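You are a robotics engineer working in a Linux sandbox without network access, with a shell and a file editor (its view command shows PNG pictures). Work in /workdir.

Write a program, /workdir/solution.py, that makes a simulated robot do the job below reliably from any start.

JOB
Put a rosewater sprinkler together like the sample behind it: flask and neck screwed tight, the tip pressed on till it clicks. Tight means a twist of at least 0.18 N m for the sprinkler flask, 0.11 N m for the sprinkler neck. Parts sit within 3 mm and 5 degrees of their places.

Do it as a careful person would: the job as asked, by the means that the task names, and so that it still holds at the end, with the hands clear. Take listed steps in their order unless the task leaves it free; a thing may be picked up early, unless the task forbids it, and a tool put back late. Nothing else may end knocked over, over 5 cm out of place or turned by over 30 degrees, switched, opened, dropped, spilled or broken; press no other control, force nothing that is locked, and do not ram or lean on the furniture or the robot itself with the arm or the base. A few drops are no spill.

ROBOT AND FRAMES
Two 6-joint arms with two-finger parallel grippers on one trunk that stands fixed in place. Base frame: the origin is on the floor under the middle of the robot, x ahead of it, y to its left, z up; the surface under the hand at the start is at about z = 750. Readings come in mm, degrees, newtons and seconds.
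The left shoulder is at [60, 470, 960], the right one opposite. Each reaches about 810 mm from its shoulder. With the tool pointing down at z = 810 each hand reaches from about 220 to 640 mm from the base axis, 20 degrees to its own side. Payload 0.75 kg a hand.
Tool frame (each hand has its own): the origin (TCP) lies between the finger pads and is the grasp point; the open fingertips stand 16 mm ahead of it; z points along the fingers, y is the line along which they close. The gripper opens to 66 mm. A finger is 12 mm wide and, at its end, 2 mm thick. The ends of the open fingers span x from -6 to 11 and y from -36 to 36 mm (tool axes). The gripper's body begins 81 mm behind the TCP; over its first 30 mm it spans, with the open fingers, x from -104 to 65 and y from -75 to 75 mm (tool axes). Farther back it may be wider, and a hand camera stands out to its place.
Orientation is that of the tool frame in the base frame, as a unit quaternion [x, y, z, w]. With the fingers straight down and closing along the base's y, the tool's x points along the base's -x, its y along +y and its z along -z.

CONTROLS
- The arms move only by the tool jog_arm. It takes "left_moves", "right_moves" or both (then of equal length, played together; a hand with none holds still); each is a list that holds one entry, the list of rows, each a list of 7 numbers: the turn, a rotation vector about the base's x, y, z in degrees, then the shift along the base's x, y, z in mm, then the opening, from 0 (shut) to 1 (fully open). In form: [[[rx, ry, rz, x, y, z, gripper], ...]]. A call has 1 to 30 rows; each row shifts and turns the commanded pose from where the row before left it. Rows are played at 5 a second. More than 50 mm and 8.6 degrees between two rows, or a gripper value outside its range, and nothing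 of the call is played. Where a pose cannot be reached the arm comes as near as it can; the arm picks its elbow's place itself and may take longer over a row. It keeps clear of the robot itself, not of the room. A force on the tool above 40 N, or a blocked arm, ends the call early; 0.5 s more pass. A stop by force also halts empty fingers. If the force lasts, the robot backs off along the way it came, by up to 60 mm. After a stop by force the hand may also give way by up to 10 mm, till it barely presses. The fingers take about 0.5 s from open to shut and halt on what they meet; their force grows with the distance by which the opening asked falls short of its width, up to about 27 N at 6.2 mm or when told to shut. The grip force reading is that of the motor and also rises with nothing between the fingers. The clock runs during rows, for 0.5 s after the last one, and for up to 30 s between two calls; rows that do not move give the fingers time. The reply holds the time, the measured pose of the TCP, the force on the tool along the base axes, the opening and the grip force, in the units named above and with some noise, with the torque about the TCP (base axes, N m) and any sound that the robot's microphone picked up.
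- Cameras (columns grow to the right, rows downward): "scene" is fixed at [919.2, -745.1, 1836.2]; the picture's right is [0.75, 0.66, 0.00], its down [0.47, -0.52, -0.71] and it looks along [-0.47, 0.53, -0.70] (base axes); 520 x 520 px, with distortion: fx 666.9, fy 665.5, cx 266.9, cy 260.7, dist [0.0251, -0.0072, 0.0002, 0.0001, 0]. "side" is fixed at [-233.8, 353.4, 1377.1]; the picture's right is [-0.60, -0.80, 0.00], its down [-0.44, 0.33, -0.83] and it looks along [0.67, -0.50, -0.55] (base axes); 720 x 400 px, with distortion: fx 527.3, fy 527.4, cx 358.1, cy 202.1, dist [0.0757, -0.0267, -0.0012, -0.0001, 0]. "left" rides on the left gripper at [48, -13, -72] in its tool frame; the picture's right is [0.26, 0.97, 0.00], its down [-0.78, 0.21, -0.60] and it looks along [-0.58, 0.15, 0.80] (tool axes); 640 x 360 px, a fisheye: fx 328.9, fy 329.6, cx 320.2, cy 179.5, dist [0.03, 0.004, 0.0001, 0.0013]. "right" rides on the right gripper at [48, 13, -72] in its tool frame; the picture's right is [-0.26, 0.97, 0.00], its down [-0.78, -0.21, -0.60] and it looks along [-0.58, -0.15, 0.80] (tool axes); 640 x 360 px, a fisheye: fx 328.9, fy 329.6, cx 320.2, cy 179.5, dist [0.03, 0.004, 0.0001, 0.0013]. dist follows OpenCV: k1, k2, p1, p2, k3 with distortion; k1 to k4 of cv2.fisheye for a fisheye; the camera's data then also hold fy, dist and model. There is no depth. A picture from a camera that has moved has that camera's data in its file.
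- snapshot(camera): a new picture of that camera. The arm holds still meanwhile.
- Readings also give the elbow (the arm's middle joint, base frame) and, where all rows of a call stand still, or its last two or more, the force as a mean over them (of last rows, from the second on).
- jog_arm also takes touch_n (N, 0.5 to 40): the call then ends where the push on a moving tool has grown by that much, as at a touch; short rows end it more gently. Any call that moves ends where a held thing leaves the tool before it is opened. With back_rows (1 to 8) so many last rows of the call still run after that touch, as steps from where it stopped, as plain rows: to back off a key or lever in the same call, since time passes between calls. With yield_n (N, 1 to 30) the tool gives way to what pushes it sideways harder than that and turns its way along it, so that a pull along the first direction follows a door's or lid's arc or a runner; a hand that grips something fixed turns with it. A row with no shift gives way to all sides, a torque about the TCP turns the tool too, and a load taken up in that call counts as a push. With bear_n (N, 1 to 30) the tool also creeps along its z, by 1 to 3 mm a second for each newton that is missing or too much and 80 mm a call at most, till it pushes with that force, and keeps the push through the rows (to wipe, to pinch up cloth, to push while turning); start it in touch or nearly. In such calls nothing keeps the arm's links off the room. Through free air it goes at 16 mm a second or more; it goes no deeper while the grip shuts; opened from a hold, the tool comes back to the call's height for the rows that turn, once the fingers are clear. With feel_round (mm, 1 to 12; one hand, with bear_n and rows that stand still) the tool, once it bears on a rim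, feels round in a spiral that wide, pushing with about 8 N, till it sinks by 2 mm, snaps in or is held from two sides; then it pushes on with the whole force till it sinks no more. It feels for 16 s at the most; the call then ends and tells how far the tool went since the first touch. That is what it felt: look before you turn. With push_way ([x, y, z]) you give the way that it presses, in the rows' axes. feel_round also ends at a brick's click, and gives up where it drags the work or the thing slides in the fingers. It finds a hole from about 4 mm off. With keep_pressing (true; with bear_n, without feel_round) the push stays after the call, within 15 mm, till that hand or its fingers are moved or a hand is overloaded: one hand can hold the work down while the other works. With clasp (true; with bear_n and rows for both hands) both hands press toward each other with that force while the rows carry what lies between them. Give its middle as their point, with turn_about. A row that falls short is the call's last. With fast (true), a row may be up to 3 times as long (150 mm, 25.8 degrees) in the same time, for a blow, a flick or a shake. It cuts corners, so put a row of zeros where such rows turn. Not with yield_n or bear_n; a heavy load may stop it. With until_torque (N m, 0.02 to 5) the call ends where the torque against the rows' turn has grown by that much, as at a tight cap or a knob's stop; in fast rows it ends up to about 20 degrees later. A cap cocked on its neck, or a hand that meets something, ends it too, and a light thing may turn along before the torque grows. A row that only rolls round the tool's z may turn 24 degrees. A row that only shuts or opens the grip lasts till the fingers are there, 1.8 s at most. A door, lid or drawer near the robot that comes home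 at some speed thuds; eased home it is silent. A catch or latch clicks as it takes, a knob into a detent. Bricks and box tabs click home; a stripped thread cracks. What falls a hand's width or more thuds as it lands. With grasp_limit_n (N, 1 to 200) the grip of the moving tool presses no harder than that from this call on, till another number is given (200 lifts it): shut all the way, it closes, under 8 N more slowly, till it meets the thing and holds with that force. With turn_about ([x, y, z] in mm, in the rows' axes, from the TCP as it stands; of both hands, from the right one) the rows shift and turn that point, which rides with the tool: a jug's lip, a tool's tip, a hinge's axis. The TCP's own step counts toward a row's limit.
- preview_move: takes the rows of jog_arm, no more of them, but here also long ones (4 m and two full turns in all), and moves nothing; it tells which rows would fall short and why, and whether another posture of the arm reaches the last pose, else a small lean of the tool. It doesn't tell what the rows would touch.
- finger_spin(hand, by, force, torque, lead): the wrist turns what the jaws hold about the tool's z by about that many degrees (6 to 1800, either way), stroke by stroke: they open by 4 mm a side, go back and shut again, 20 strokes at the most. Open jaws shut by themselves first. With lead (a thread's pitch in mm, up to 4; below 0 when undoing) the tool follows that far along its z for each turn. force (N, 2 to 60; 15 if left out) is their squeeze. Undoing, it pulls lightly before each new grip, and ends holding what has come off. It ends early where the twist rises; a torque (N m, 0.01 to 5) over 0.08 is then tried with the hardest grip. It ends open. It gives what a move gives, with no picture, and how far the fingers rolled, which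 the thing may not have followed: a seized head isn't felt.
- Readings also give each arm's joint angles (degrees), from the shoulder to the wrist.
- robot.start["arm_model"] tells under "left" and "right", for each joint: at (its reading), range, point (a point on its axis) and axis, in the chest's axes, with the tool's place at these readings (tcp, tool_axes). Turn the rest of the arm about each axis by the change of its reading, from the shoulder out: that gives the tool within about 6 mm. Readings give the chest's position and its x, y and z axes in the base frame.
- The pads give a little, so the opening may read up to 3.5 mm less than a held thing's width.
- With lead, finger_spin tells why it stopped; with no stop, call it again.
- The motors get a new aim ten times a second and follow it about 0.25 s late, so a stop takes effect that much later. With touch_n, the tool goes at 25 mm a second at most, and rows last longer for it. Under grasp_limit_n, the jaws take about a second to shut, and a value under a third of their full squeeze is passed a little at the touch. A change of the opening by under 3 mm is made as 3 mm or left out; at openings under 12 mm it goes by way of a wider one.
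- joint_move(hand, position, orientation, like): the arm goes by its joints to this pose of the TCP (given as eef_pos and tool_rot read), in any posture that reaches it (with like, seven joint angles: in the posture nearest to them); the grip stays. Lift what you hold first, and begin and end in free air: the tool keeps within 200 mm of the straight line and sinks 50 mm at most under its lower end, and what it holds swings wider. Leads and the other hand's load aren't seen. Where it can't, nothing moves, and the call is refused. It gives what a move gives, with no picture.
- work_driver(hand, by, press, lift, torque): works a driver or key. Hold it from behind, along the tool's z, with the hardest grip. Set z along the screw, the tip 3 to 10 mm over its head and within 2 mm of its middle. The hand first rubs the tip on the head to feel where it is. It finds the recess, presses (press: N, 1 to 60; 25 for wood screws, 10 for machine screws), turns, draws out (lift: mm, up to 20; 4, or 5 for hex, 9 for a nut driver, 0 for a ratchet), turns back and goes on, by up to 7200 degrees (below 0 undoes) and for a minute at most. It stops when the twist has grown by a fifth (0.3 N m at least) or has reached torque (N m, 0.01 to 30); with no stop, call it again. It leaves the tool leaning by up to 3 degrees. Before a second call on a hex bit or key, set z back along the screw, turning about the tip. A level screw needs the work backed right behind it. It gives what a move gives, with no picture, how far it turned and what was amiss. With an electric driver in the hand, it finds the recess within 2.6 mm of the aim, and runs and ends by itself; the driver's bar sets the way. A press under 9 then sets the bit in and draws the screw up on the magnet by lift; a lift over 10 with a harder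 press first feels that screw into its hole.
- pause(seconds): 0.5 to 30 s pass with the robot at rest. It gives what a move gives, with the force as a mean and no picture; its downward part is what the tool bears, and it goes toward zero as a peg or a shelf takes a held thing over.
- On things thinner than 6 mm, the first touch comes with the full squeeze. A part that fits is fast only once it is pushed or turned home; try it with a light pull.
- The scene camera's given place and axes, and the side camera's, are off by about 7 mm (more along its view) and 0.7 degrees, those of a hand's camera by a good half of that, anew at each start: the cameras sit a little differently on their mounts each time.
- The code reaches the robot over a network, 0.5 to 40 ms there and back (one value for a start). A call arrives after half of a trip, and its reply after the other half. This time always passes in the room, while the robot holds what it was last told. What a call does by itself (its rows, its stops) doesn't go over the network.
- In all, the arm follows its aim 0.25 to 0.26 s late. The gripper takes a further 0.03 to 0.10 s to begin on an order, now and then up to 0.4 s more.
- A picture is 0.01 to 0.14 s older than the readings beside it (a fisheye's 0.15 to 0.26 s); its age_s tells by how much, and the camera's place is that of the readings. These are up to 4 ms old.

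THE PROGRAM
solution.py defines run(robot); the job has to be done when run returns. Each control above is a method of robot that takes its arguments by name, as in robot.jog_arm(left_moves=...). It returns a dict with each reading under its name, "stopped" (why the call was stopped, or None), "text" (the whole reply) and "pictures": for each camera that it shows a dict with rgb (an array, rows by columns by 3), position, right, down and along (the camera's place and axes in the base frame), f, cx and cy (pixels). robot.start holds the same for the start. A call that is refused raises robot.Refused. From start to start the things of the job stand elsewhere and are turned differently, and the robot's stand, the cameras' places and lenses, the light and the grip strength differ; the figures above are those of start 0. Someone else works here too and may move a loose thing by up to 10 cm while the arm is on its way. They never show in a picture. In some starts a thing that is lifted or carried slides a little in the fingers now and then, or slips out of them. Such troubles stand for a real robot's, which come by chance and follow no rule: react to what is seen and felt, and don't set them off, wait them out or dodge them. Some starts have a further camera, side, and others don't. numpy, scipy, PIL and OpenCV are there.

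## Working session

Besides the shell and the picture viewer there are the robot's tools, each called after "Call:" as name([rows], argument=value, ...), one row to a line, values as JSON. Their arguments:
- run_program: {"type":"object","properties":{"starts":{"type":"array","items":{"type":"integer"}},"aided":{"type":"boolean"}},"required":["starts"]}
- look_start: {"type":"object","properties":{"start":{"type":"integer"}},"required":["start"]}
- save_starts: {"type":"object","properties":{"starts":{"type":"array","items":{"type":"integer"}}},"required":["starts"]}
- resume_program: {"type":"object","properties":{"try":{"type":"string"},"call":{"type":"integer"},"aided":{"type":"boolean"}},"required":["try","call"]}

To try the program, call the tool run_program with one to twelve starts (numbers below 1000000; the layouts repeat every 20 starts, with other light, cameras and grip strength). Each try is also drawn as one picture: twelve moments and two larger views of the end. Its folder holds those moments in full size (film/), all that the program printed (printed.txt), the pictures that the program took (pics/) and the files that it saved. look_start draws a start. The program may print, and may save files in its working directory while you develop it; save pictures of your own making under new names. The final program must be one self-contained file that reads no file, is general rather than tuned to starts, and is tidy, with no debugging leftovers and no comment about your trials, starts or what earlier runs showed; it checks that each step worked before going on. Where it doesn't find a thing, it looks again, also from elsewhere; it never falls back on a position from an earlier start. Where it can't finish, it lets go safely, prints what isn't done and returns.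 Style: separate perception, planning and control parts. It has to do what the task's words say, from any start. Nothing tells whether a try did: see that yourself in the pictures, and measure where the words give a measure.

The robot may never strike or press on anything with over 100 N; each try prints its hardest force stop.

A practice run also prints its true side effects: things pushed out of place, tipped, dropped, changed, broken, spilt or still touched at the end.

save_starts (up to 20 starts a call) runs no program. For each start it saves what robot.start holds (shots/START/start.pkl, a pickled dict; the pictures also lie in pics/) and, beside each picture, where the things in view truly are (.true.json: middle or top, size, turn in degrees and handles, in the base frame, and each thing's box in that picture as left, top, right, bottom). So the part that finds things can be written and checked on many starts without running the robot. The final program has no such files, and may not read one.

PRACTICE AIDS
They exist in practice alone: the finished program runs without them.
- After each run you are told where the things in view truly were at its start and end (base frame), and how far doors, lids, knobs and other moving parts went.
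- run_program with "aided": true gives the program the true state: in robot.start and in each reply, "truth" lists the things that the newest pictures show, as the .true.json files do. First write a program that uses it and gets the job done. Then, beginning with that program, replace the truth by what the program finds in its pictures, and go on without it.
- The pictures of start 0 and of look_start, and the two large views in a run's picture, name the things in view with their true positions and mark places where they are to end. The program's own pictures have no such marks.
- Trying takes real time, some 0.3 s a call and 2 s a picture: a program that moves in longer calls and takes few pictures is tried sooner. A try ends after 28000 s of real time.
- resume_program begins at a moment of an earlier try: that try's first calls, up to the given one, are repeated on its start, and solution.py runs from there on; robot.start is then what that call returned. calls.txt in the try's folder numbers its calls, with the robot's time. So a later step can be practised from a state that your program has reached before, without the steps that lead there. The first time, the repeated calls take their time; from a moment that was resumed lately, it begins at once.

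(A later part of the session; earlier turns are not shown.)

```bash
cd /workdir && cat src/c_eyes.py; cat mkdev.sh; cat e11.py; cat e24.py
```

```text
# ======================================================================== perception: finding things

def resting(shape, axis):
    """The pose in which a part with its axis this way rests on level ground, its heart over the origin."""
    rotation = rotation_onto(UP, axis)
    heart = rotation @ shape.heart.mean(0)
    return pose([-heart[0], -heart[1], -(shape.rings @ rotation[2]).min()], rotation)


def directions(tilts, step):
    """Directions at these angles from the vertical, about so many degrees apart."""
    return [turn(UP * heading) @ turn([0, tilt, 0]) @ UP for tilt in tilts
            for heading in np.linspace(0, 360, int(360 * np.sin(tilt * DEG) / step) + 1, endpoint=False)]


def probes(shape, frame, eye, pixel_angle, slack=0.0):
    """Pairs of points just inside and just outside a shape's outline, or by some slack more."""
    local_eye = inward(frame, eye)
    pixel = pixel_angle * np.linalg.norm(local_eye)
    points, tangents, normals, kind, material, _ = shape.edges(local_eye, 5 * pixel + slack)
    keep = (kind == LIMB) & (material == shape.material) & ~shape.hides(local_eye, points, -0.25)
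    across = unit(np.cross(tangents, points - local_eye))
    across *= np.sign((across * normals).sum(1, keepdims=True))
    depths = (3.0 * pixel, 8.0) if isinstance(shape, Board) else (2.0 * pixel + slack,)
    return [outward(frame, np.vstack([(points + side * depth * across)[keep] for depth in depths])) for side in (-1, 1)]


def filling(views, shape, stance, spots):
    """How much of a shape's material some views (picture, camera's pose) show at each spot, and how well each view shows it."""
    hearts = spots[:, None] + outward(stance, shape.heart)
    samples = np.array([picture.material_at(camera, hearts, shape.material) for picture, camera in views])
    filled, shown = samples.mean(3).swapaxes(0, 1)
    return filled.sum(0) / np.maximum(shown.sum(0), 1), shown


def candidates(views, shape, stances, spots, count, slack=0.0):
    """The few poses, each a stance at a spot, at which an outline stands out best in some views."""
    filled, shown = filling(views, shape, stances[0], spots)
    spots, shown, found = spots[filled > 0.4], shown[:, filled > 0.4], []
    tiles = spots[:, :2] // 60
    for tile in np.unique(tiles, axis=0):
        inside = (tiles == tile).all(1)
        near, middle = spots[inside], spots[inside].mean(0)
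        clearest = [views[index] for index in np.argsort(-shown[:, inside].mean(1))[:4]]
        for stance in stances:
            contrast = np.zeros(len(near))
            for picture, camera in clearest:
                pair = probes(shape, shifted(stance, middle), camera[:3, 3], 1 / picture.lens.focal[0], slack)
                inner, outer = ((near - middle)[:, None] + points for points in pair)
                contrast += picture.contrast(camera, inner, outer, shape.material)[0].mean(1) / len(clearest)
            found.append((contrast.max(), shifted(stance, near[contrast.argmax()])))
    chosen = []
    for contrast, frame in sorted(found, key=lambda entry: -entry[0]):
        if contrast > 0.15 and len(chosen) < count and all(np.abs(difference(frame, other)).max() > 25 for other in chosen):
            chosen.append(frame)
    return chosen


def spots_between(low, high, step=3.0):
    xs, ys = np.meshgrid(np.arange(low[0], high[0], step), np.arange(low[1], high[1], step))
    return np.c_[xs.ravel(), ys.ravel(), np.full(xs.size, TABLE_Z)]


# How well a thing fits a picture at a pose, and the pins that lead a fit there.
Sighting = namedtuple("Sighting", "score frame pins")


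class Eyes:
    """Keeps the belief up to date with the robot's readings and pictures."""
    ON_PEG = (0.3, 0.3, 0.01, 0.5, 0.5, 0.2)
    ON_GROUND = (1.0, 1.0, 0.01, 2.0, 2.0, 0.3)
    SLID = (4.0, 4.0, 0.01, 0.8, 0.8, 1.0)
    ASTRAY = (8.0, 8.0, 0.01, 3.0, 3.0, 3.0)
    WORK_AREA = ((200, -480), (800, 480))
    FARTHEST_MOVE = 125.0
    MISFIT, GOOD_FIT, FEWEST_POINTS = 0.08, 0.16, 25
    PROMINENT = 0.33

    def __init__(self, robot):
        self.robot, self.belief = robot, Belief(robot.start)
        self.missing, self.moved = set(STANDING), set()
        self.first_survey = None
        self.note(robot.start)

    def note(self, reply):
        self.reading = reply
        self.belief.follow({hand: chain.refine(chain.from_reading(reply[hand + "_joint angles"]), read_pose(reply, hand))
                            for hand, chain in self.belief.chains.items()})

    def picture(self, camera):
        belief = self.belief
        data = self.robot.snapshot(camera=camera)["pictures"][camera]
        joints = dict(belief.joints)
        if camera in HANDS:
            joints[camera] = belief.chains[camera].refine(joints[camera], given_pose(data) @ inverse(belief.mounts[camera]))
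            belief.follow(joints)
        return Picture(camera, data, joints, {hand: self.reading[hand + "_finger_gap"] for hand in HANDS})

    def look(self, camera):
        """Takes a picture and fits all things to it. Those that are missing or not in their places are sought.

        Any brass ball may pass for the foot, so that counts as missing till a second picture shows it in the same place.
        """
        belief, picture = self.belief, self.picture(camera)
        if belief.held(camera):
            self.follow_hold(picture, belief.held(camera))
        trial = belief.copy()
        picture.fits = trial.observe(picture, list(belief.bodies))
        self.missing -= {name for name in self.missing
                         if self.shows(picture, name) and self._prominence(picture, trial, name) > self.PROMINENT}
        wanted = [name for name in STANDING if name in self.missing or self._doubtful(picture, name)]
        found = {name: self.seek(picture, name) for name in wanted}
        self.missing -= {name for name in wanted if found[name] and name != "foot"}
        if wanted:
            gone = [part for name in wanted if not found[name] and self.misses(picture, name) for part in belief.stack(name)]
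            present = [name for name in belief.bodies if name not in gone]
            picture.fits.update(belief.observe(picture, present, sum(found.values(), [])))
        else:
            belief.mean, belief.covariance = trial.mean, trial.covariance
        if "tip" in belief.bodies and belief.bodies["tip"].parent not in BOARDS:
            self.read_holes(picture, belief, 150)
        return picture

    @staticmethod
    def read_holes(picture, belief, farthest):
        """The tip's outline hardly tells how it leans; from near by, its rings of holes do. Returns whether they show."""
        middle = 15.5 * UP
        camera = inverse(belief.pose("tip") @ pose(middle)) @ belief.camera_frame(picture)[0]
        if np.linalg.norm(camera[:3, 3]) > farthest:
            return False
        leans = Rotation.from_rotvec(np.array(list(product(range(-20, 21), range(-20, 21), [0]))) * DEG).as_matrix()
        holes = np.einsum("mij,nj->mni", leans, TIP_HOLES - middle)
        facing = (unit(holes) * unit(camera[:3, 3] - holes)).sum(-1) > 0.25
        darkness = picture.sample(picture.specks, picture.lens.project(inward(camera, holes)))
        scores = (darkness * facing).sum(1) / np.maximum(facing.sum(1), 80)
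        clear = scores.max() > max(0.06, 3 * np.median(scores))
        if clear:
            belief.swivel("tip", middle, leans[scores.argmax()])
        return clear

    def shows(self, picture, name):
        """Whether a picture clearly shows a thing in its place."""
        fit, count = picture.fits.get(name, (0.0, 0))
        return count >= self.FEWEST_POINTS and fit > self.GOOD_FIT

    def misses(self, picture, name):
        """Whether a picture should have shown a thing and did not. The collar's glints blur it from afar."""
        fit, count = picture.fits.get(name, (0.0, 0))
        return count >= self.FEWEST_POINTS * (2 if name == "collar" else 1) and fit < self.MISFIT

    def gone(self, name, pictures):
        """Whether a thing is clearly missing in one of some pictures and shows in none."""
        return any(self.misses(picture, name) for picture in pictures) and self.unconfirmed(name, pictures)

    def unconfirmed(self, name, pictures):
        """Whether the place of a thing is in view in some pictures and none of them clearly shows it."""
        in_view = any(picture.fits.get(name, (0.0, 0))[1] >= self.FEWEST_POINTS for picture in pictures)
        return in_view and not any(self.shows(picture, name) for picture in pictures)

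    def _doubtful(self, picture, name):
        body = self.belief.bodies.get(name)
        return body is not None and body.parent is None and any(self.misses(picture, part) for part in self.belief.stack(name))

    def refit(self, pictures):
        """Uses pictures once more, now that everything in them is roughly known."""
        belief, joints = self.belief, dict(self.belief.joints)
        belief.forget_certainty()
        for picture in pictures:
            belief.follow(picture.joints)
            belief.observe(picture, list(belief.bodies))
        belief.follow(joints)

    def table_edge(self, inside):
        """How near to the robot the table reaches: the first line across it, seen from a place known to be on it."""
        picture = self.picture("scene")
        fits = self.belief.observe(picture, list(self.belief.bodies))
        if max(fits[name][0] for name in BOARDS) < self.GOOD_FIT:
            return inside
        xs = np.arange(inside, inside - 200, -2.0)
        points = np.array([[[x, y, TABLE_Z] for y in range(-380, 381, 10)] for x in xs])
        colours = picture.sample(picture.colour, picture.lens.project(inward(self.belief.camera_frame(picture)[0], points)))
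        change = np.linalg.norm(np.median(colours[6:] - colours[:-6], axis=1), axis=1)
        return xs[np.argmax(change > 2.2) + 3]

    # ---------------------------------------------------------------- parts in the fingers

    def follow_hold(self, picture, part):
        """A part may slide or turn in the fingers: this moves it to where it fits its hand's picture far better."""
        belief, shape, hand = self.belief, SHAPES[part], picture.camera
        tool, hold, bare = belief.pose(hand), belief.relative(part, hand), picture.unmasked()
        camera, down = inverse(tool) @ belief.camera_frame(picture)[0], unit(-tool[2, :3] * [1, 0, 1])
        pivot = outward(hold, PARTS[part].carry.height * UP)

        def likelihood(shifts, place):
            aside = np.linalg.norm(shifts - np.maximum(shifts @ down, 0)[..., None] * down, axis=-1)
            return 1 / (1 + (aside / 7) ** 2) / (1 + (angle_between(place[:3, 2], hold[:3, 2]) / 40) ** 2)

        def refined(start):
            fit, place = self._held_fit(picture, part, start)
            return fit * likelihood(outward(place, PARTS[part].carry.height * UP) - pivot, place), place

        shifts = np.array(list(product(range(-9, 10), [0], range(-3, 15))), float)
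        angles, rough = np.arange(-3, 4) * np.clip(330 / shape.height, 4, 10), []
        for sideways, forward in product([0] if part == "neck" else angles, angles):
            place = pose(pivot, turn([sideways, forward, 0])) @ shifted(hold, -pivot)
            pair = probes(shape, place, camera[:3, 3], 1 / picture.lens.focal[0], 0.2)
            scores = bare.contrast(camera, *(points + shifts[:, None] for points in pair), shape.material)[0].mean(1)
            scores *= likelihood(shifts, place)
            rough.append((scores.max(), shifted(place, shifts[scores.argmax()])))
        rough.sort(key=lambda entry: -entry[0])
        score, place = max((refined(start) for _, start in rough[:10]), key=lambda entry: entry[0])
        present = refined(hold)[0]
        if score > max(1.4 * present, present + 0.05):
            belief.put(part, hand, place, self.SLID)

    def _held_fit(self, picture, part, start):
        """Fits a held part to its hand's picture. Returns how well it fits, and the hold that it comes to."""
        trial = self.belief.copy()
        trial.put(part, picture.camera, start, self.SLID)
        trial.observe(picture, [part])
        return self._edge_fit(picture, trial, part), trial.relative(part, picture.camera)

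    @staticmethod
    def _edge_fit(picture, belief, part):
        """How well a part's outline fits a picture; the edges around a hole that is in view add to it."""
        outline, shape = belief.outline(picture, [part]), SHAPES[part]
        if len(outline["kind"]) < 3:
            return 0.0
        misses, quality = picture.match(outline, np.full(len(outline["kind"]), Belief.SPREADS[-1]))
        kinds = [(outline["name"] == part) & (outline["kind"] == kind)
                 for kind in ((LIMB, CREASE) if shape.bore or shape.socket else (LIMB,))]
        return sum((quality * (np.abs(misses) < 1.2))[mine].sum() / max(mine.sum(), 1) for mine in kinds)

    # ---------------------------------------------------------------- things that stand on the table

    def _stand(self, belief, name, frame):
        """Starts a thing anew, roughly at a pose on the table; a new board comes with its parts."""
        new = name not in belief.bodies
        belief.put(name, None, frame, (0.02, 0.02, 10.0 if name in BOARDS else 0.01, 40.0, 40.0, 0.1))
        if new and name in BOARDS:
            for part, (along, height) in SHAPES[name].pegs.items():
                belief.put(part, name, pose([along, 0, height]), self.ON_PEG)

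    def _sighting(self, picture, name, frame):
        """Fits a thing and all on it, starting from a pose; the part that stands out least gives the score."""
        trial = self.belief.copy()
        self._stand(trial, name, frame)
        fit, count = trial.observe(picture, trial.stack(name))[name]
        camera = trial.camera_frame(picture)[0]
        score = min(self._prominence(picture, trial, part) for part in trial.stack(name) if part != "collar")
        if fit < self.GOOD_FIT or count < self.FEWEST_POINTS or not self._plausible(picture, trial, name):
            score = 0.0
        pins = [(name, point, picture.lens.project(inward(camera, outward(trial.pose(name), point))))
                for point in ([[60, 0, 10], [-60, 0, 10]] if name in BOARDS else [[0, 0, 10]])]
        return Sighting(score, frame, pins)

    @staticmethod
    def _prominence(picture, belief, name):
        """How clearly a body's material ends at its outline, from 0 to 1; 0 where too little of it is in view."""
        camera, shape = belief.camera_frame(picture)[0], SHAPES[name]
        inner, outer = probes(shape, belief.pose(name), camera[:3, 3], 1 / picture.lens.focal[0])
        contrast, shown = picture.contrast(camera, inner, outer, shape.material)
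        return contrast.sum() / max(shown.sum(), 0.75 * len(shown))

    def _plausible(self, picture, belief, name):
        """A foot stands on the bare table, and the sample's is the one that has a bead on it from the start."""
        if name not in ("foot", "sample"):
            return True
        camera, frame = belief.camera_frame(picture)[0], belief.pose(name)
        outer = probes(SHAPES["foot"], frame, camera[:3, 3], 1 / picture.lens.focal[0])[1]
        if picture.material_at(camera, outer[None], FELT)[0].mean() > 0.1 and name in self.missing:
            return False
        return "bead" in belief.stack(name) or self._bears_bead(picture, belief, name) == (name == "sample")

    @staticmethod
    def _bears_bead(picture, belief, name):
        """Whether a foot has a bead on it, as the sample's has; None where the picture does not tell."""
        ring = outward(shifted(belief.pose(name), PARTS["bead"].home * UP), SHAPES["bead"].heart * [1.5, 1.5, 1])
        camera = belief.camera_frame(picture)[0]
        copper, shown = picture.material_at(camera, ring[None], COPPER)
        brass = picture.material_at(camera, ring[None], BRASS)[0]
        return bool((copper > brass + 0.1).mean() > 0.2) if shown.all() else None

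    def seek(self, picture, name):
        """Searches a picture for a thing on the table and starts it anew where it is found. Returns its pins."""
        belief, known = self.belief, name in self.belief.bodies
        place = belief.position(name) if known else None
        bounds = self.WORK_AREA if name in self.missing else (place - self.FARTHEST_MOVE, place + self.FARTHEST_MOVE)
        stances = [pose(rotation=turn(UP * angle)) for angle in range(0, 360, 10 if name in BOARDS else 360)]
        frames = candidates([(picture, belief.camera_frame(picture)[0])], SHAPES[name], stances, spots_between(*bounds), 6)
        best = max((self._sighting(picture, name, frame) for frame in frames), key=lambda sighting: sighting.score, default=None)
        if best is None or best.score < self.PROMINENT:
            return []
        if known:
            shift = np.linalg.norm(best.frame[:3, 3] - place)
            doubt = np.sqrt(np.trace(belief.doubt(name, picture.camera, place)))
            if shift < max(3 * doubt, 5):
                self.missing.discard(name)
            if doubt > 5 and shift < 3 * doubt:
                return best.pins
            if shift > 5:
                self.moved.add(name)
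        self._stand(belief, name, best.frame)
        return best.pins

    # ---------------------------------------------------------------- parts that have gone astray

    @staticmethod
    def _unexplained(belief, pictures):
        """Views, as pictures with their cameras' poses, in which all the known parts are masked."""
        trial, views = belief.copy(), []
        for picture in pictures:
            trial.follow(picture.joints)
            trial.observe(picture, list(trial.bodies))
            camera = trial.camera_frame(picture)[0]
            known = [(SHAPES[name], trial.pose(name)) for name in trial.bodies if name not in BOARDS]
            views.append((picture.without(camera, known), camera))
        return views

    def glimpse(self, part, pictures):
        """Rough poses, the likeliest first, at which a lost part may stand or lie: on the ground, or on the work."""
        belief, shape = self.belief, SHAPES[part]
        spots = spots_between(*self.WORK_AREA)
        spots[:, 2] = belief.ground(spots)
        base = PARTS[part].base
        if base in belief.stack("foot"):
            heights = np.arange(PARTS[part].loose, SHAPES[base].height + 3, 3.0)
            spots = np.vstack([spots, outward(belief.pose(base), heights[:, None] * UP)])
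        stances = [resting(shape, axis) for axis in directions((0, 90), 1200 / max(shape.height, 30))]
        if self.first_survey:
            spots = spots[filling(self._unexplained(*self.first_survey), shape, stances[0], spots)[0] < 0.25]
        return candidates(self._unexplained(belief, pictures), shape, stances, spots, 3, slack=2.0)

    def pin_down(self, part, rough, pictures):
        """Fits a lost part, near a rough pose but turned in any way, to some near pictures. Returns whether it is there."""
        belief, shape = self.belief, SHAPES[part]
        skin, step = outward(rough, shape.skin), max(2.5, shape.radius / 6)
        spots = np.array(list(product(*(np.arange(low - 12, high + 12, step) for low, high in zip(skin.min(0), skin.max(0))))))
        apart = 14 if part == "neck" else 22.5
        rotations = [rotation_onto(UP, axis) for axis in directions(np.arange(0, 91 if shape.bore else 170, apart), apart)]
        stances = [pose(-rotation @ shape.heart.mean(0), rotation) for rotation in rotations]
        starts = candidates(self._unexplained(belief, pictures), shape, stances, spots, 10, slack=1.0)
        trials = [self._trial(part, start, pictures) for start in starts]
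        score, frame = max(trials, key=lambda trial: trial[0], default=(0.0, None))
        if score > self.PROMINENT * self.GOOD_FIT:
            self._lodge(part, frame)
        return part in belief.bodies

    def _lodge(self, part, frame):
        """Starts a found part anew: on its base, its peg or the ground where it stands on one of them, else just as it was seen."""
        belief, base = self.belief, PARTS[part].base
        board = next(name for name in BOARDS if part in SHAPES[name].pegs)
        along, height = SHAPES[board].pegs[part]
        rests = [(board, [along, 0, height], self.ON_PEG), (None, [*frame[:2, 3], belief.ground(frame[:3, 3])], self.ON_GROUND)]
        if base in belief.stack("foot"):
            rests += [(base, height * UP, self.ON_PEG) for height in (PARTS[part].loose, PARTS[part].home)]
        misses = [np.linalg.norm(outward(belief.pose(parent), point) - frame[:3, 3]) for parent, point, _ in rests]
        parent, point, sigma = rests[np.argmin(misses)]
        if min(misses) < 4 and angle_between(frame[:3, 2], UP) < 10:
            belief.put(part, parent, pose(point), sigma)
        else:
            belief.put(part, None, frame, (3.0, 3.0, 0.01, 1.5, 1.5, 1.5))

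    def _trial(self, part, frame, pictures):
        """Fits a part to pictures, starting from a pose. Returns how well it fits without sinking into the ground, and its pose."""
        for _ in range(2):
            trial, scores = self.belief.copy(), []
            trial.put(part, None, frame, self.ASTRAY)
            for picture in pictures:
                trial.follow(picture.joints)
                trial.observe(picture, list(trial.bodies))
                holes = part == "tip" and self.read_holes(picture, trial, 220)
                scores.append((self._edge_fit(picture, trial, part) + 0.5 * holes) * self._prominence(picture, trial, part))
            frame = trial.pose(part)
        points = outward(frame, SHAPES[part].rings)
        sunk = max(0.0, trial.ground(points).min() - points[..., 2].min())
        return np.mean(scores) / (1 + (sunk / 5) ** 2), frame
./mk.sh src/a_geometry.py src/b_belief.py src/c_eyes.py src/d_planning.py src/e_control.py devtruth.py dev3.py ${1:-e11.py}
def run(robot):
    R=spy_on(robot); A=R.A=Assembler(R); t=time.time()
    try: A.assemble(); A.finish(); print('!! left:',A.to_do,'%.0fs'%(time.time()-t))
    except Exception: print('!!',traceback.format_exc())
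    finally: pickle.dump(R.log,open('log.pkl','wb'))
import random
def run(robot):
    """drop test: drops parts on purpose to practise the recovery"""
    R=spy_on(robot); A=R.A=Assembler(R); t=time.time(); rng=np.random.default_rng(int(abs(robot.start['left_eef_pos'][0])*10)); B=A.belief
    rec=[]; look1=Eyes.look
    def look(s,c):
        p=look1(s,c); p.rgb=R.rgb; return p
    Eyes.look=look
    def slim(p): q=copy(p); q.colour=q.materials=q.masked=None; return vars(q)
    g0=Eyes.glimpse; p0=Eyes.pin_down
    def state(s): return {k:v for k,v in vars(s.belief.copy()).items() if k not in('chains','bodies')},{n:(b.parent,b.place) for n,b in s.belief.bodies.items()}
    def keep(pics): return [dict(camera=p.camera,joints=p.joints,gaps=p.gaps,rgb=p.rgb) for p in pics]
    def glimpse(s,part,pics):
        t=time.time(); st=state(s); r=g0(s,part,pics); rec.append(('glimpse',part,st,keep(pics),R.T[part])); print('  glimpse',part,[(f[:3,3].round(),f[:3,2].round(1)) for f in r],'T',R.T[part]['centre'],R.T[part]['tilt'],'%.0fs'%(time.time()-t)); return r
    def pin(s,part,rough,pics):
        t=time.time(); st=state(s); r=p0(s,part,rough,pics); rec.append(('pin',part,st,keep(pics),R.T[part],rough)); print('  pin',part,r,r and (outward(B.pose(part),SHAPES[part].height/2*UP),angle_between(B.pose(part)[:3,2],UP)),'T',R.T[part]['centre'],R.T[part]['tilt'],'%.0fs'%(time.time()-t)); return r
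    Eyes.glimpse=glimpse; Eyes.pin_down=pin
    dropped=set(); travel0=Arm.travel
    def travel(s,goal,load=None):
        part=B.held(s.hand)
        if part in DROP and part not in dropped:
            dropped.add(part); path=s.planner.route(s.hand,goal,s.read('finger_gap'),load)
            k=int(np.clip(rng.uniform(.25,1.15)*len(path),1,len(path)-1)); s._follow(path[:k]); s.opening=1.; p=B.position(part); s._follow(path[k:],rest=2)
            print('!! dropped',part,'from',(p-B.position('foot')).round()); raise Setback('dropped '+part)
        travel0(s,goal,load)
    Arm.travel=travel
    try: A.MOST_SETBACKS=16; A.assemble(); A.finish(); print('!! left:',A.to_do,'%.0fs'%(time.time()-t))
    except Exception: print('!!',traceback.format_exc())
    finally: pickle.dump(R.log,open('log.pkl','wb')); pickle.dump(rec,open('rec.pkl','wb'))
DROP=['tip']
```

```bash
cd /workdir && sed -n 308,322p src/e_control.py; cat dev3.py; cat devtruth.py; cat sm.py; ls runs | tail -30; cat runs/066_start70/printed.txt | cut -c1-250; cat runs/066_start71/printed.txt | cut -c1-250
```

```text
        return putting[1]

    def rise(self, arm):
        """Goes straight up until the fingers and their load are over what stands beneath them."""
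        start, load = arm.tool, self.load(arm.hand)
        boxes = Gripper.fingers(arm.read("finger_gap")) if load is None else np.concatenate([Gripper.fingers(0), load])
        climb = self.top(start[:3, 3], 45) + 10 - Gripper.lowest(boxes, start)
        if climb > 0:
            arm.go(shifted(start, min(climb, 12 if load is None else 30) * UP), step=6, free=False)
            arm.go(self.planner.above(arm.hand, arm.tool, start[2, 3] + max(climb, 15)), rest=2)

    def let_go(self, arm):
        arm.press(0)
        arm.set_gap(arm.read("finger_gap") + 26)
        self.rise(arm)

import pickle,time,traceback,sys
LOG=open('dev.txt','w'); print0=print
def print(*a,**k): print0(*a,**k,file=LOG,flush=True); str(a[0]).startswith(('Set','!!','Not')) and print0(*a)
class Spy:
    """robot proxy that logs calls"""
    def __init__(s,robot): s.r=robot; s.start=robot.start; s.Refused=robot.Refused; s.log=[('start',{},robot.start)]; s.T=tdict(robot.start.get('truth',[])); s.rgb=None; s.A=None
    def __getattr__(s,name):
        def f(**k):
            r=getattr(s.r,name)(**k); s.log.append((name,k,{a:b for a,b in r.items() if a!='pictures'})); N=tdict(r.get('truth',[]))
            E=s.A.eyes.reading if name=='snapshot' else r
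            for n,t in N.items():
                if n in s.T and np.linalg.norm(np.subtract(t['centre'],s.T[n]['centre']))>4 and not s.A.belief.carrier(n):
                    d=[np.subtract(E[h+'_eef_pos'],s.T[n]['centre']).round() for h in HANDS]
                    print('   MOVED #%d'%(len(s.log)-1),n,s.T[n]['centre'],t['centre'],t['yaw']-s.T[n]['yaw'],t['tilt'],'hand',min(d,key=np.linalg.norm))
            s.T.update(N)
            if name=='snapshot': s.rgb=r['pictures'][k['camera']]['rgb']
            else:
                x=' | '.join(l for l in r['text'].split('\n') if not l.startswith(('left_','right_','clock','chest','left joints','right joints','stops so','head pan')))
                if x: print('   !#%d'%(len(s.log)-1),x[:260])
            return r
        return f
NPIC=[0]
def spy_on(robot):
    R=Spy(robot); look0=Eyes.look; seek0=Eyes.seek
    def seek(s,p,n):
        r=seek0(s,p,n); s.txt+=' [%s%s]'%(n[:4],'+' if r else '-'); return r
    def look(s,c):
        s.txt=''; pic=look0(s,c); NPIC[0]+=1; B=s.belief; held=[n for n,b in B.bodies.items() if b.parent==c]
        print('  look',NPIC[0],'#%d'%(len(R.log)-1),c[0],' '.join('%s:%.2f'%(k[:4],v[0]) for k,v in pic.fits.items() if v[1]>20),s.txt,*['hold %s %s'%(B.relative(n,c)[:3,3],B.relative(n,c)[:2,2]*57.3) for n in held])
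        cv2.imwrite('o%02d.jpg'%NPIC[0],overlay(B,pic,R.rgb)[...,::-1]); return pic
    fh0=Eyes.follow_hold
    def fh(s,p,n):
        a=s.belief.relative(n,p.camera); t=time.time(); fh0(s,p,n); b=s.belief.relative(n,p.camera); piv=PARTS[n].carry.height*UP
        if np.abs(a-b).max()>1e-6: print('!! slid',n,(outward(b,piv)-outward(a,piv)).round(1),'%.0fdeg'%angle_between(a[:3,2],b[:3,2]),'#%d'%(len(R.log)-1))
    Eyes.follow_hold=fh
    Eyes.look=look; Eyes.seek=seek
    def trace(s,arm,part,*x):
        B=s.belief; rel=B.relative(part,PARTS[part].base) if part!='foot' else B.pose(part); t=R.T.get(part); f=R.T.get('foot')
        print('    ',part,'#%d'%(len(R.log)-1),'rel',rel[:3,3],'tilt %.1f'%angle_between(rel[:3,2],UP),'z %.1f roll %.1f lag %.1f'%(arm.tool[2,3],arm.joints[5],arm.chain.solve(arm.command,arm.joints)[5]-arm.joints[5]),'F',arm.read('force'),'Tz',arm.read('torque')[2],'gap',arm.read('finger_gap'),*x,'' if t is None else 'T y%d t%d z%d fy%d'%(t['yaw'],t['tilt'],t['foot_top_z'][0],f['yaw']))
    Assembler.trace=trace
    for nm in('survey','take','move_foot','put_on','screw','press_home','withdraw','set_down','stand_up'):
        def wrap(nm,f):
            def g(s,*a,**k): print('==',nm,*[getattr(x,'hand',x) for x in a],'#%d'%(len(R.log)-1)); return f(s,*a,**k)
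            return g
        setattr(Assembler,nm,wrap(nm,getattr(Assembler,nm)))
    ex0=Assembler.examine
    def ex(s,part,rough):
        t=time.time(); n=NPIC[0]; r=ex0(s,part,rough); B=s.belief; T=R.T.get(part,{})
        print('!! examine',part,r and (outward(B.pose(part),SHAPES[part].height/2*UP).round().tolist(),round(s.lean(part)),B.bodies[part].parent),'T',T.get('centre'),T.get('tilt'),'%dpics #%d'%(NPIC[0]-n,len(R.log)-1)); return r
    Assembler.examine=ex
    return R
Assembler.blame=lambda s,e: isinstance(e,Setback) or print('!! BUG',traceback.format_exc())


TRUTH_NAMES={'sprinkler foot':'foot','sprinkler flask':'flask','copper bead':'bead','green petal collar':'collar','sprinkler neck':'neck','pierced sprinkler tip':'tip','long peg board':'long board','small peg board':'small board','sample sprinkler':'sample','sample sign':'sign','water jug':'jug'}
def tdict(tr): return {TRUTH_NAMES.get(t['name'],t['name']):t for t in tr}
def seed_truth(B,T,sig=3.):
    for b in BOARDS:
        pegs=SHAPES[b].pegs; a,c=list(pegs)[0],list(pegs)[-1]; d=np.array(T[c]['centre'][:2])-T[a]['centre'][:2]
        B.put(b,None,pose([*T[b]['centre'][:2],TABLE_Z],turn(UP*np.degrees(np.arctan2(d[1],d[0])))),[.02,.02,2,sig,sig,.1])
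        for n,(u,z) in pegs.items(): B.put(n,b,pose([u,0,z]),[.3,.3,.01,.5,.5,.2])
    B.put('foot',None,pose([*T['foot']['centre'][:2],TABLE_Z]),[.02,.02,.01,sig,sig,.1])
def overlay(B,pic,rgb,sc=1,names=None):
    im=cv2.resize(rgb,None,fx=sc,fy=sc,interpolation=cv2.INTER_CUBIC); o=B.outline(pic,names or list(B.bodies))
    for uv in (o['pixel'] if o else []): cv2.circle(im,tuple(np.round(((uv+.5)*sc-.5)*8).astype(int)),5,(255,0,255),-1,cv2.LINE_AA,3)
    return im
np.set_printoptions(precision=2,suppress=True,linewidth=200)
import sys,re,glob
# compact summary of dev logs
for d in sorted(glob.glob(f'runs/{sys.argv[1]}_start*'),key=lambda x:int(x.split('start')[1])):
    L=[l.replace('head pan, tilt: ','H') for l in open(d+'/dev.txt').read().split('\n') if not re.search(r'head pan[^|]*$',l)]; out=[]; first={}; tw={}; tries={}; sec=None
    for l in L:
        if l.startswith('=='): sec=l.split()[1]
        if 'left: []' in l: continue
        m=re.match(r'     (\w+) #.*T y(-?\d+) t(\d+) z(\d+) fy(-?\d+)',l)
        if m:
            p=m[1]; y,t,z,fy=map(int,m.groups()[1:])
            if sec=='put_on': first[p]=y-fy; tries[p]=tries.get(p,0)+1
            x=re.search(r'twist (-?[\d.]+)',l)
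            if x: tw.setdefault(p,[]).append(float(x[1]))
            if 'FITTED' in l:
                s='%s n%d t%d z%d'%(p[:4],tries.get(p,0),t,z)
                if p in tw:
                    a=(first[p]-(y-fy)+180)%360-180
                    if p=='flask': fl=y-fy
                    s+=' %ddeg %.2f/%d'%(a,max(tw[p]),len(tw[p]))
                out.append(s)
        if ('MOVED' in l and not re.search(r'MOVED #\d+ (tip .* 993.0|bead|collar|flask|neck)',l)) or l.startswith(('Set','!!')) or (l.startswith('   !') and 'snap' not in l): out.append('\n      '+l.strip()[:170]+'\n   ')
    print(d.split('start')[1],' | '.join(out).rstrip())
061_start51
061_start52
061_start53
061_start54
061_start55
061_start56
061_start57
061_start58
061_start59
062_start59
065_start60
065_start61
065_start62
065_start63
065_start64
065_start65
065_start66
065_start67
065_start68
065_start69
066_start70
066_start71
066_start72
066_start73
066_start74
066_start75
066_start76
066_start77
066_start78
066_start79
Setback: the left arm was stopped: stopped in row 6 (left hand): the held thing left the tool; the commanded pose is now the measured one.
Setback: the left arm was stopped: stopped in row 26 (left hand): the force on the tool passed its limit at 40 N (the readings are from after the stop); the commanded pose is now the measured one.
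Setback: the left arm was stopped: stopped in row 6 (left hand): the force on the tool passed its limit at 40 N (the readings are from after the stop); the commanded pose is now the measured one.
Setback: the left arm was stopped: stopped in row 3 (left hand): the force on the tool passed its limit at 44 N (the readings are from after the stop); the commanded pose is now the measured one.
Setback: the left arm was stopped: stopped in row 3 (left hand): the force on the tool passed its limit at 43 N (the readings are from after the stop); the commanded pose is now the measured one.
Setback: the left arm was stopped: stopped in row 3 (left hand): the force on the tool passed its limit at 45 N (the readings are from after the stop); the commanded pose is now the measured one.
Setback: the flask is not where it was.
Setback: the left arm was stopped: stopped in row 2 (left hand): the force on the tool passed its limit at 61 N (the readings are from after the stop); the commanded pose is now the measured one.
The flask is screwed tight with about 0.29 N m.
The neck is screwed tight with about 0.19 N m.
The tip has clicked home.
The sprinkler is put together.
Setback: the left arm was stopped: stopped in row 11 (left hand): the held thing left the tool; the commanded pose is now the measured one.
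Setback: the flask is not found.
Setback: the flask is not found.
Setback: the flask is not found.
Setback: the flask is not found.
Setback: the flask is not found.
Not done: the sprinkler lacks its flask, collar, neck, tip.
```

```bash
cd /workdir && grep -l "left the tool" runs/*/printed.txt | tr '\n' ' '; echo; ls runs/066_start71 runs/066_start71/film; grep -n "" runs/066_start71/calls.txt | sed -n 60,110p | cut -c1-160; cat t50.py
```

```text
runs/032_start0/printed.txt runs/033_start10/printed.txt runs/033_start5/printed.txt runs/034_start12/printed.txt runs/034_start2/printed.txt runs/034_start5/printed.txt runs/034_start9/printed.txt runs/039_start15/printed.txt runs/039_start16/printed.txt runs/039_start5/printed.txt runs/040_start16/printed.txt runs/043_start21/printed.txt runs/043_start27/printed.txt runs/048_start34/printed.txt runs/050_start41/printed.txt runs/050_start44/printed.txt runs/050_start47/printed.txt runs/056_start2/printed.txt runs/056_start5/printed.txt runs/057_start10/printed.txt runs/057_start12/printed.txt runs/059_start9/printed.txt runs/060_start15/printed.txt runs/061_start57/printed.txt runs/061_start58/printed.txt runs/066_start70/printed.txt runs/066_start71/printed.txt runs/066_start79/printed.txt 
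runs/066_start71:
calls.txt
film
film.png
pics
printed.txt
solution.py

runs/066_start71/film:
00_0s.png
01_30s.png
02_68s.png
03_96s.png
04_125s.png
05_166s.png
06_223s.png
07_281s.png
08_354s.png
09_450s.png
10_593s.png
11_704s.png
60:60 158.0 s snapshot
61:61 159.6 s jog_arm
62:62 159.6 s snapshot
63:63 161.2 s jog_arm
64:64 161.2 s snapshot
65:65 162.8 s jog_arm
66:66 163.5 s jog_arm
67:67 164.2 s jog_arm
68:68 164.9 s jog_arm
69:69 166.5 s jog_arm
70:70 166.5 s snapshot
71:71 169.4 s jog_arm
72:72 171.2 s jog_arm
73:73 171.2 s snapshot
74:74 178.0 s jog_arm
75:75 184.8 s jog_arm
76:76 189.5 s jog_arm
77:77 189.5 s snapshot
78:78 190.5 s snapshot
79:79 192.5 s jog_arm
80:80 192.5 s snapshot
81:81 193.6 s snapshot
82:82 195.6 s jog_arm
83:83 195.6 s snapshot
84:84 196.6 s snapshot
85:85 198.0 s jog_arm
86:86 200.1 s jog_arm
87:87 201.3 s jog_arm
88:88 204.2 s jog_arm
89:89 204.2 s snapshot
90:90 205.0 s snapshot
91:91 206.2 s jog_arm
92:92 207.7 s jog_arm
93:93 208.8 s jog_arm
94:94 210.4 s jog_arm
95:95 210.4 s snapshot
96:96 210.7 s snapshot
97:97 217.6 s jog_arm
98:98 221.7 s jog_arm
99:99 223.3 s jog_arm
100:100 229.9 s jog_arm
101:101 236.4 s jog_arm
102:102 237.1 s jog_arm
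103:103 237.1 s snapshot
104:104 239.4 s jog_arm
105:105 239.4 s snapshot
106:106 240.9 s jog_arm
107:107 240.9 s snapshot
108:108 242.5 s jog_arm
109:109 244.1 s jog_arm
110:110 244.1 s snapshot
# camera places of an unaided run, with the calls between them
import sys,json,glob,numpy as np
d='/workdir/runs/'+sys.argv[1]; a,b=int(sys.argv[2]),int(sys.argv[3])
fs=sorted((f for f in glob.glob(d+'/pics/*.png') if '/000' not in f),key=lambda f:int(f.split('/')[-1].split('_')[0]))
calls=[l.split() for l in open(d+'/calls.txt')]; snaps=[c for c in calls if c[3]=='snapshot']
for c,f in zip(snaps,fs):
    if a<=int(c[0])<=b:
        j=json.load(open(f[:-3]+'json')); cam=f[:-4].split('_')[-1]; s=-1 if cam=='left' else 1
        M=np.array([[-.26*s,.97,0],[-.78,-.21*s,-.6],[-.58,-.15*s,.8]]).T; R=np.array([j['right'],j['down'],j['along']]).T@M.T
        print('#'+c[0],c[1]+'s',f.split('/')[-1][:-4],'tcp',(j['position']-R@[48,13*s,-72]).round(),'z',R[:,2].round(2),'x',R[:,0].round(1))
```

```bash
cd /workdir && for f in $(grep -l "left the tool" runs/*/printed.txt); do echo "== $f"; grep -A2 "left the tool" $f | cut -c1-150; tail -1 $f | cut -c1-120; done 2>&1 | head -150; python t50.py 066_start71 100 135
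```

```text
== runs/032_start0/printed.txt
Setback: the left arm was stopped: stopped in row 5 (left hand): the held thing left the tool; the commanded pose is now the measured one.
Setback: the collar is not in the left hand.
Setback: the collar is not in the left hand.
!! left: ['collar', 'neck', 'tip'] 463s
== runs/033_start10/printed.txt
Setback: the right arm was stopped: stopped in row 7 (right hand): the held thing left the tool; the commanded pose is now the measured one.
!! dropped bead
Setback: dropped.

== runs/033_start5/printed.txt
Setback: the left arm was stopped: stopped in row 9 (left hand): the held thing left the tool; the commanded pose is now the measured one.
Setback: no grip for the flask is in reach.
Setback: no grip for the flask is in reach.
!! left: ['flask', 'collar', 'neck', 'tip'] 588s
== runs/034_start12/printed.txt
Setback: the left arm was stopped: stopped in row 14 (left hand): the held thing left the tool; the commanded pose is now the measured one.
Setback: the left arm was stopped: stopped in row 13 (left hand): the held thing left the tool; the commanded pose is now the measured one.
Setback: the neck is not where it was.
Setback: the neck is not where it was.
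!! left: ['neck', 'tip'] 602s
== runs/034_start2/printed.txt
Setback: the left arm was stopped: stopped in row 5 (left hand): the held thing left the tool; the commanded pose is now the measured one.
!! left: [] 729s
!! left: [] 729s
== runs/034_start5/printed.txt
Setback: the left arm was stopped: stopped in row 18 (left hand): the held thing left the tool; the commanded pose is now the measured one.
!! left: ['flask', 'collar', 'neck', 'tip'] 296s
!! left: ['flask', 'collar', 'neck', 'tip'] 296s
== runs/034_start9/printed.txt
Setback: the left arm was stopped: stopped in row 20 (left hand): the held thing left the tool; the commanded pose is now the measured one.
!! left: ['bead', 'flask', 'collar', 'neck', 'tip'] 379s
!! left: ['bead', 'flask', 'collar', 'neck', 'tip'] 379s
== runs/039_start15/printed.txt
Setback: the left arm was stopped: stopped in row 7 (left hand): the held thing left the tool; the commanded pose is now the measured one.
Setback: the left arm was stopped: stopped in row 14 (left hand): the held thing left the tool; the commanded pose is now the measured one.
Setback: the tip does not click.
!! left: [] 1159s
!! left: [] 1159s
== runs/039_start16/printed.txt
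Setback: the right arm was stopped: stopped in row 18 (right hand): the held thing left the tool; the commanded pose is now the measured one.
Setback: the left arm was stopped: stopped in row 1 (left hand): the held thing left the tool; the commanded pose is now the measured one.
Setback: the left hand has no proper grip on the bead.
Setback: the bead is not where it was.
!! left: ['tip'] 1292s
== runs/039_start5/printed.txt
Setback: the left arm was stopped: stopped in row 7 (left hand): the held thing left the tool; the commanded pose is now the measured one.
!! left: [] 909s
!! left: [] 909s
== runs/040_start16/printed.txt
Setback: the left arm was stopped: stopped in row 8 (left hand): the held thing left the tool; the commanded pose is now the measured one.
!! left: [] 662s
!! left: [] 662s
== runs/043_start21/printed.txt
Setback: the right arm was stopped: stopped in row 7 (right hand): the held thing left the tool; the commanded pose is now the measured one.
!! slid neck [ 6.6 -0.1 15.1] 5deg #363
!! slid neck [1.9 0.1 4.5] 5deg #368
!! left: [] 992s
== runs/043_start27/printed.txt
Setback: the right arm was stopped: stopped in row 1 (right hand): the held thing left the tool; the commanded pose is now the measured one.
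!! slid bead [ 0.2  0.  -0.4] 4deg #164
!! left: [] 1045s
!! left: [] 1045s
== runs/048_start34/printed.txt
Setback: the right arm was stopped: stopped in row 7 (right hand): the held thing left the tool; the commanded pose is now the measured one.
!! left: [] 707s
!! left: [] 707s
== runs/050_start41/printed.txt
Setback: the left arm was stopped: stopped in row 5 (left hand): the held thing left the tool; the commanded pose is now the measured one.
Setback: no grip for the tip is in reach.
Setback: no grip for the tip is in reach.
Not done: the sprinkler lacks its tip.
== runs/050_start44/printed.txt
Setback: the right arm was stopped: stopped in row 7 (right hand): the held thing left the tool; the commanded pose is now the measured one.
The sprinkler is put together.
The sprinkler is put together.
== runs/050_start47/printed.txt
Setback: the left arm was stopped: stopped in row 10 (left hand): the held thing left the tool; the commanded pose is now the measured one.
Setback: the left arm was stopped: stopped in row 7 (left hand): the held thing left the tool; the commanded pose is now the measured one.
The sprinkler is put together.
The sprinkler is put together.
== runs/056_start2/printed.txt
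Setback: the right arm was stopped: stopped in row 7 (right hand): the held thing left the tool; the commanded pose is now the measured one.
!! dropped bead from [  41. -123.   63.]
Setback: dropped bead.
!! left: ['flask', 'collar', 'neck', 'tip'] 774s
== runs/056_start5/printed.txt
Setback: the left arm was stopped: stopped in row 6 (left hand): the held thing left the tool; the commanded pose is now the measured one.
Setback: the left arm was stopped: stopped in row 7 (left hand): the held thing left the tool; the commanded pose is now the measured one.
!! dropped collar from [127.  66. 131.]
Setback: dropped collar.
!! left: ['tip'] 1491s
== runs/057_start10/printed.txt
<run_path>.Setback: the left arm was stopped: stopped in row 10 (left hand): the held thing left the tool; the commanded pose is now the measured one


== runs/057_start12/printed.txt
<run_path>.Setback: the right arm was stopped: stopped in row 10 (right hand): the held thing left the tool; the commanded pose is now the measured on


== runs/059_start9/printed.txt
Setback the left arm was stopped: stopped in row 14 (left hand): the held thing left the tool; the commanded pose is now the measured one
!! dropped tip
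!! examine tip ([249.0, 294.0, 763.0], 69, None) T [245.0, 295.0, 763.0] 66 4pics #152
!! stood 81
== runs/060_start15/printed.txt
Setback: the left arm was stopped: stopped in row 13 (left hand): the held thing left the tool; the commanded pose is now the measured one.
Setback: the flask is not found.
Setback: the flask is not found.
!! left: ['flask', 'collar', 'neck', 'tip'] 368s
== runs/061_start57/printed.txt
Setback: the left arm was stopped: stopped in row 7 (left hand): the held thing left the tool; the commanded pose is now the measured one.
The sprinkler is put together.
The sprinkler is put together.
== runs/061_start58/printed.txt
Setback: the right arm was stopped: stopped in row 7 (right hand): the held thing left the tool; the commanded pose is now the measured one.
The sprinkler is put together.
The sprinkler is put together.
== runs/066_start70/printed.txt
Setback: the left arm was stopped: stopped in row 6 (left hand): the held thing left the tool; the commanded pose is now the measured one.
Setback: the left arm was stopped: stopped in row 26 (left hand): the force on the tool passed its limit at 40 N (the readings are from after the stop
Setback: the left arm was stopped: stopped in row 6 (left hand): the force on the tool passed its limit at 40 N (the readings are from after the stop)
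The sprinkler is put together.
== runs/066_start71/printed.txt
Setback: the left arm was stopped: stopped in row 11 (left hand): the held thing left the tool; the commanded pose is now the measured one.
Setback: the flask is not found.
Setback: the flask is not found.
Not done: the sprinkler lacks its flask, collar, neck, tip.
== runs/066_start79/printed.txt
Setback: the right arm was stopped: stopped in row 5 (right hand): the held thing left the tool; the commanded pose is now the measured one.
The flask is screwed tight with about 0.27 N m.
The neck is screwed tight with about 0.19 N m.
The sprinkler is put together.
#103 237.1s 129_left tcp [399. 320. 882.] z [-0.    0.06 -1.  ] x [-0.4  0.9  0. ]
#105 239.4s 131_left tcp [398. 319. 820.] z [ 0.    0.04 -1.  ] x [-0.4  0.9  0. ]
#107 240.9s 133_left tcp [397. 318. 808.] z [ 0.01  0.04 -1.  ] x [-0.4  0.9  0. ]
#110 244.1s 136_left tcp [398. 318. 801.] z [ 0.01  0.04 -1.  ] x [-0.4  0.9  0. ]
#113 249.5s 140_left tcp [397. 318. 835.] z [ 0.01  0.04 -1.  ] x [-0.4  0.9  0. ]
#122 270.7s 150_left tcp [ 304.  183. 1045.] z [ 0.03  0.05 -1.  ] x [-1.   0.2 -0. ]
#124 274.6s 152_left tcp [ 286.   69. 1026.] z [ 0.2  -0.04 -0.98] x [-0.9  0.4 -0.2]
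#128 287.0s 157_right tcp [ 307. -178. 1042.] z [ 0.02 -0.   -1.  ] x [-1.  -0.2 -0. ]
#130 291.1s 159_right tcp [ 284.  -64. 1025.] z [ 0.18  0.07 -0.98] x [-0.9 -0.3 -0.2]
#135 306.9s 165_right tcp [ 413. -148.  940.] z [ 0.03  0.24 -0.97] x [-0.1 -1.  -0.2]
```

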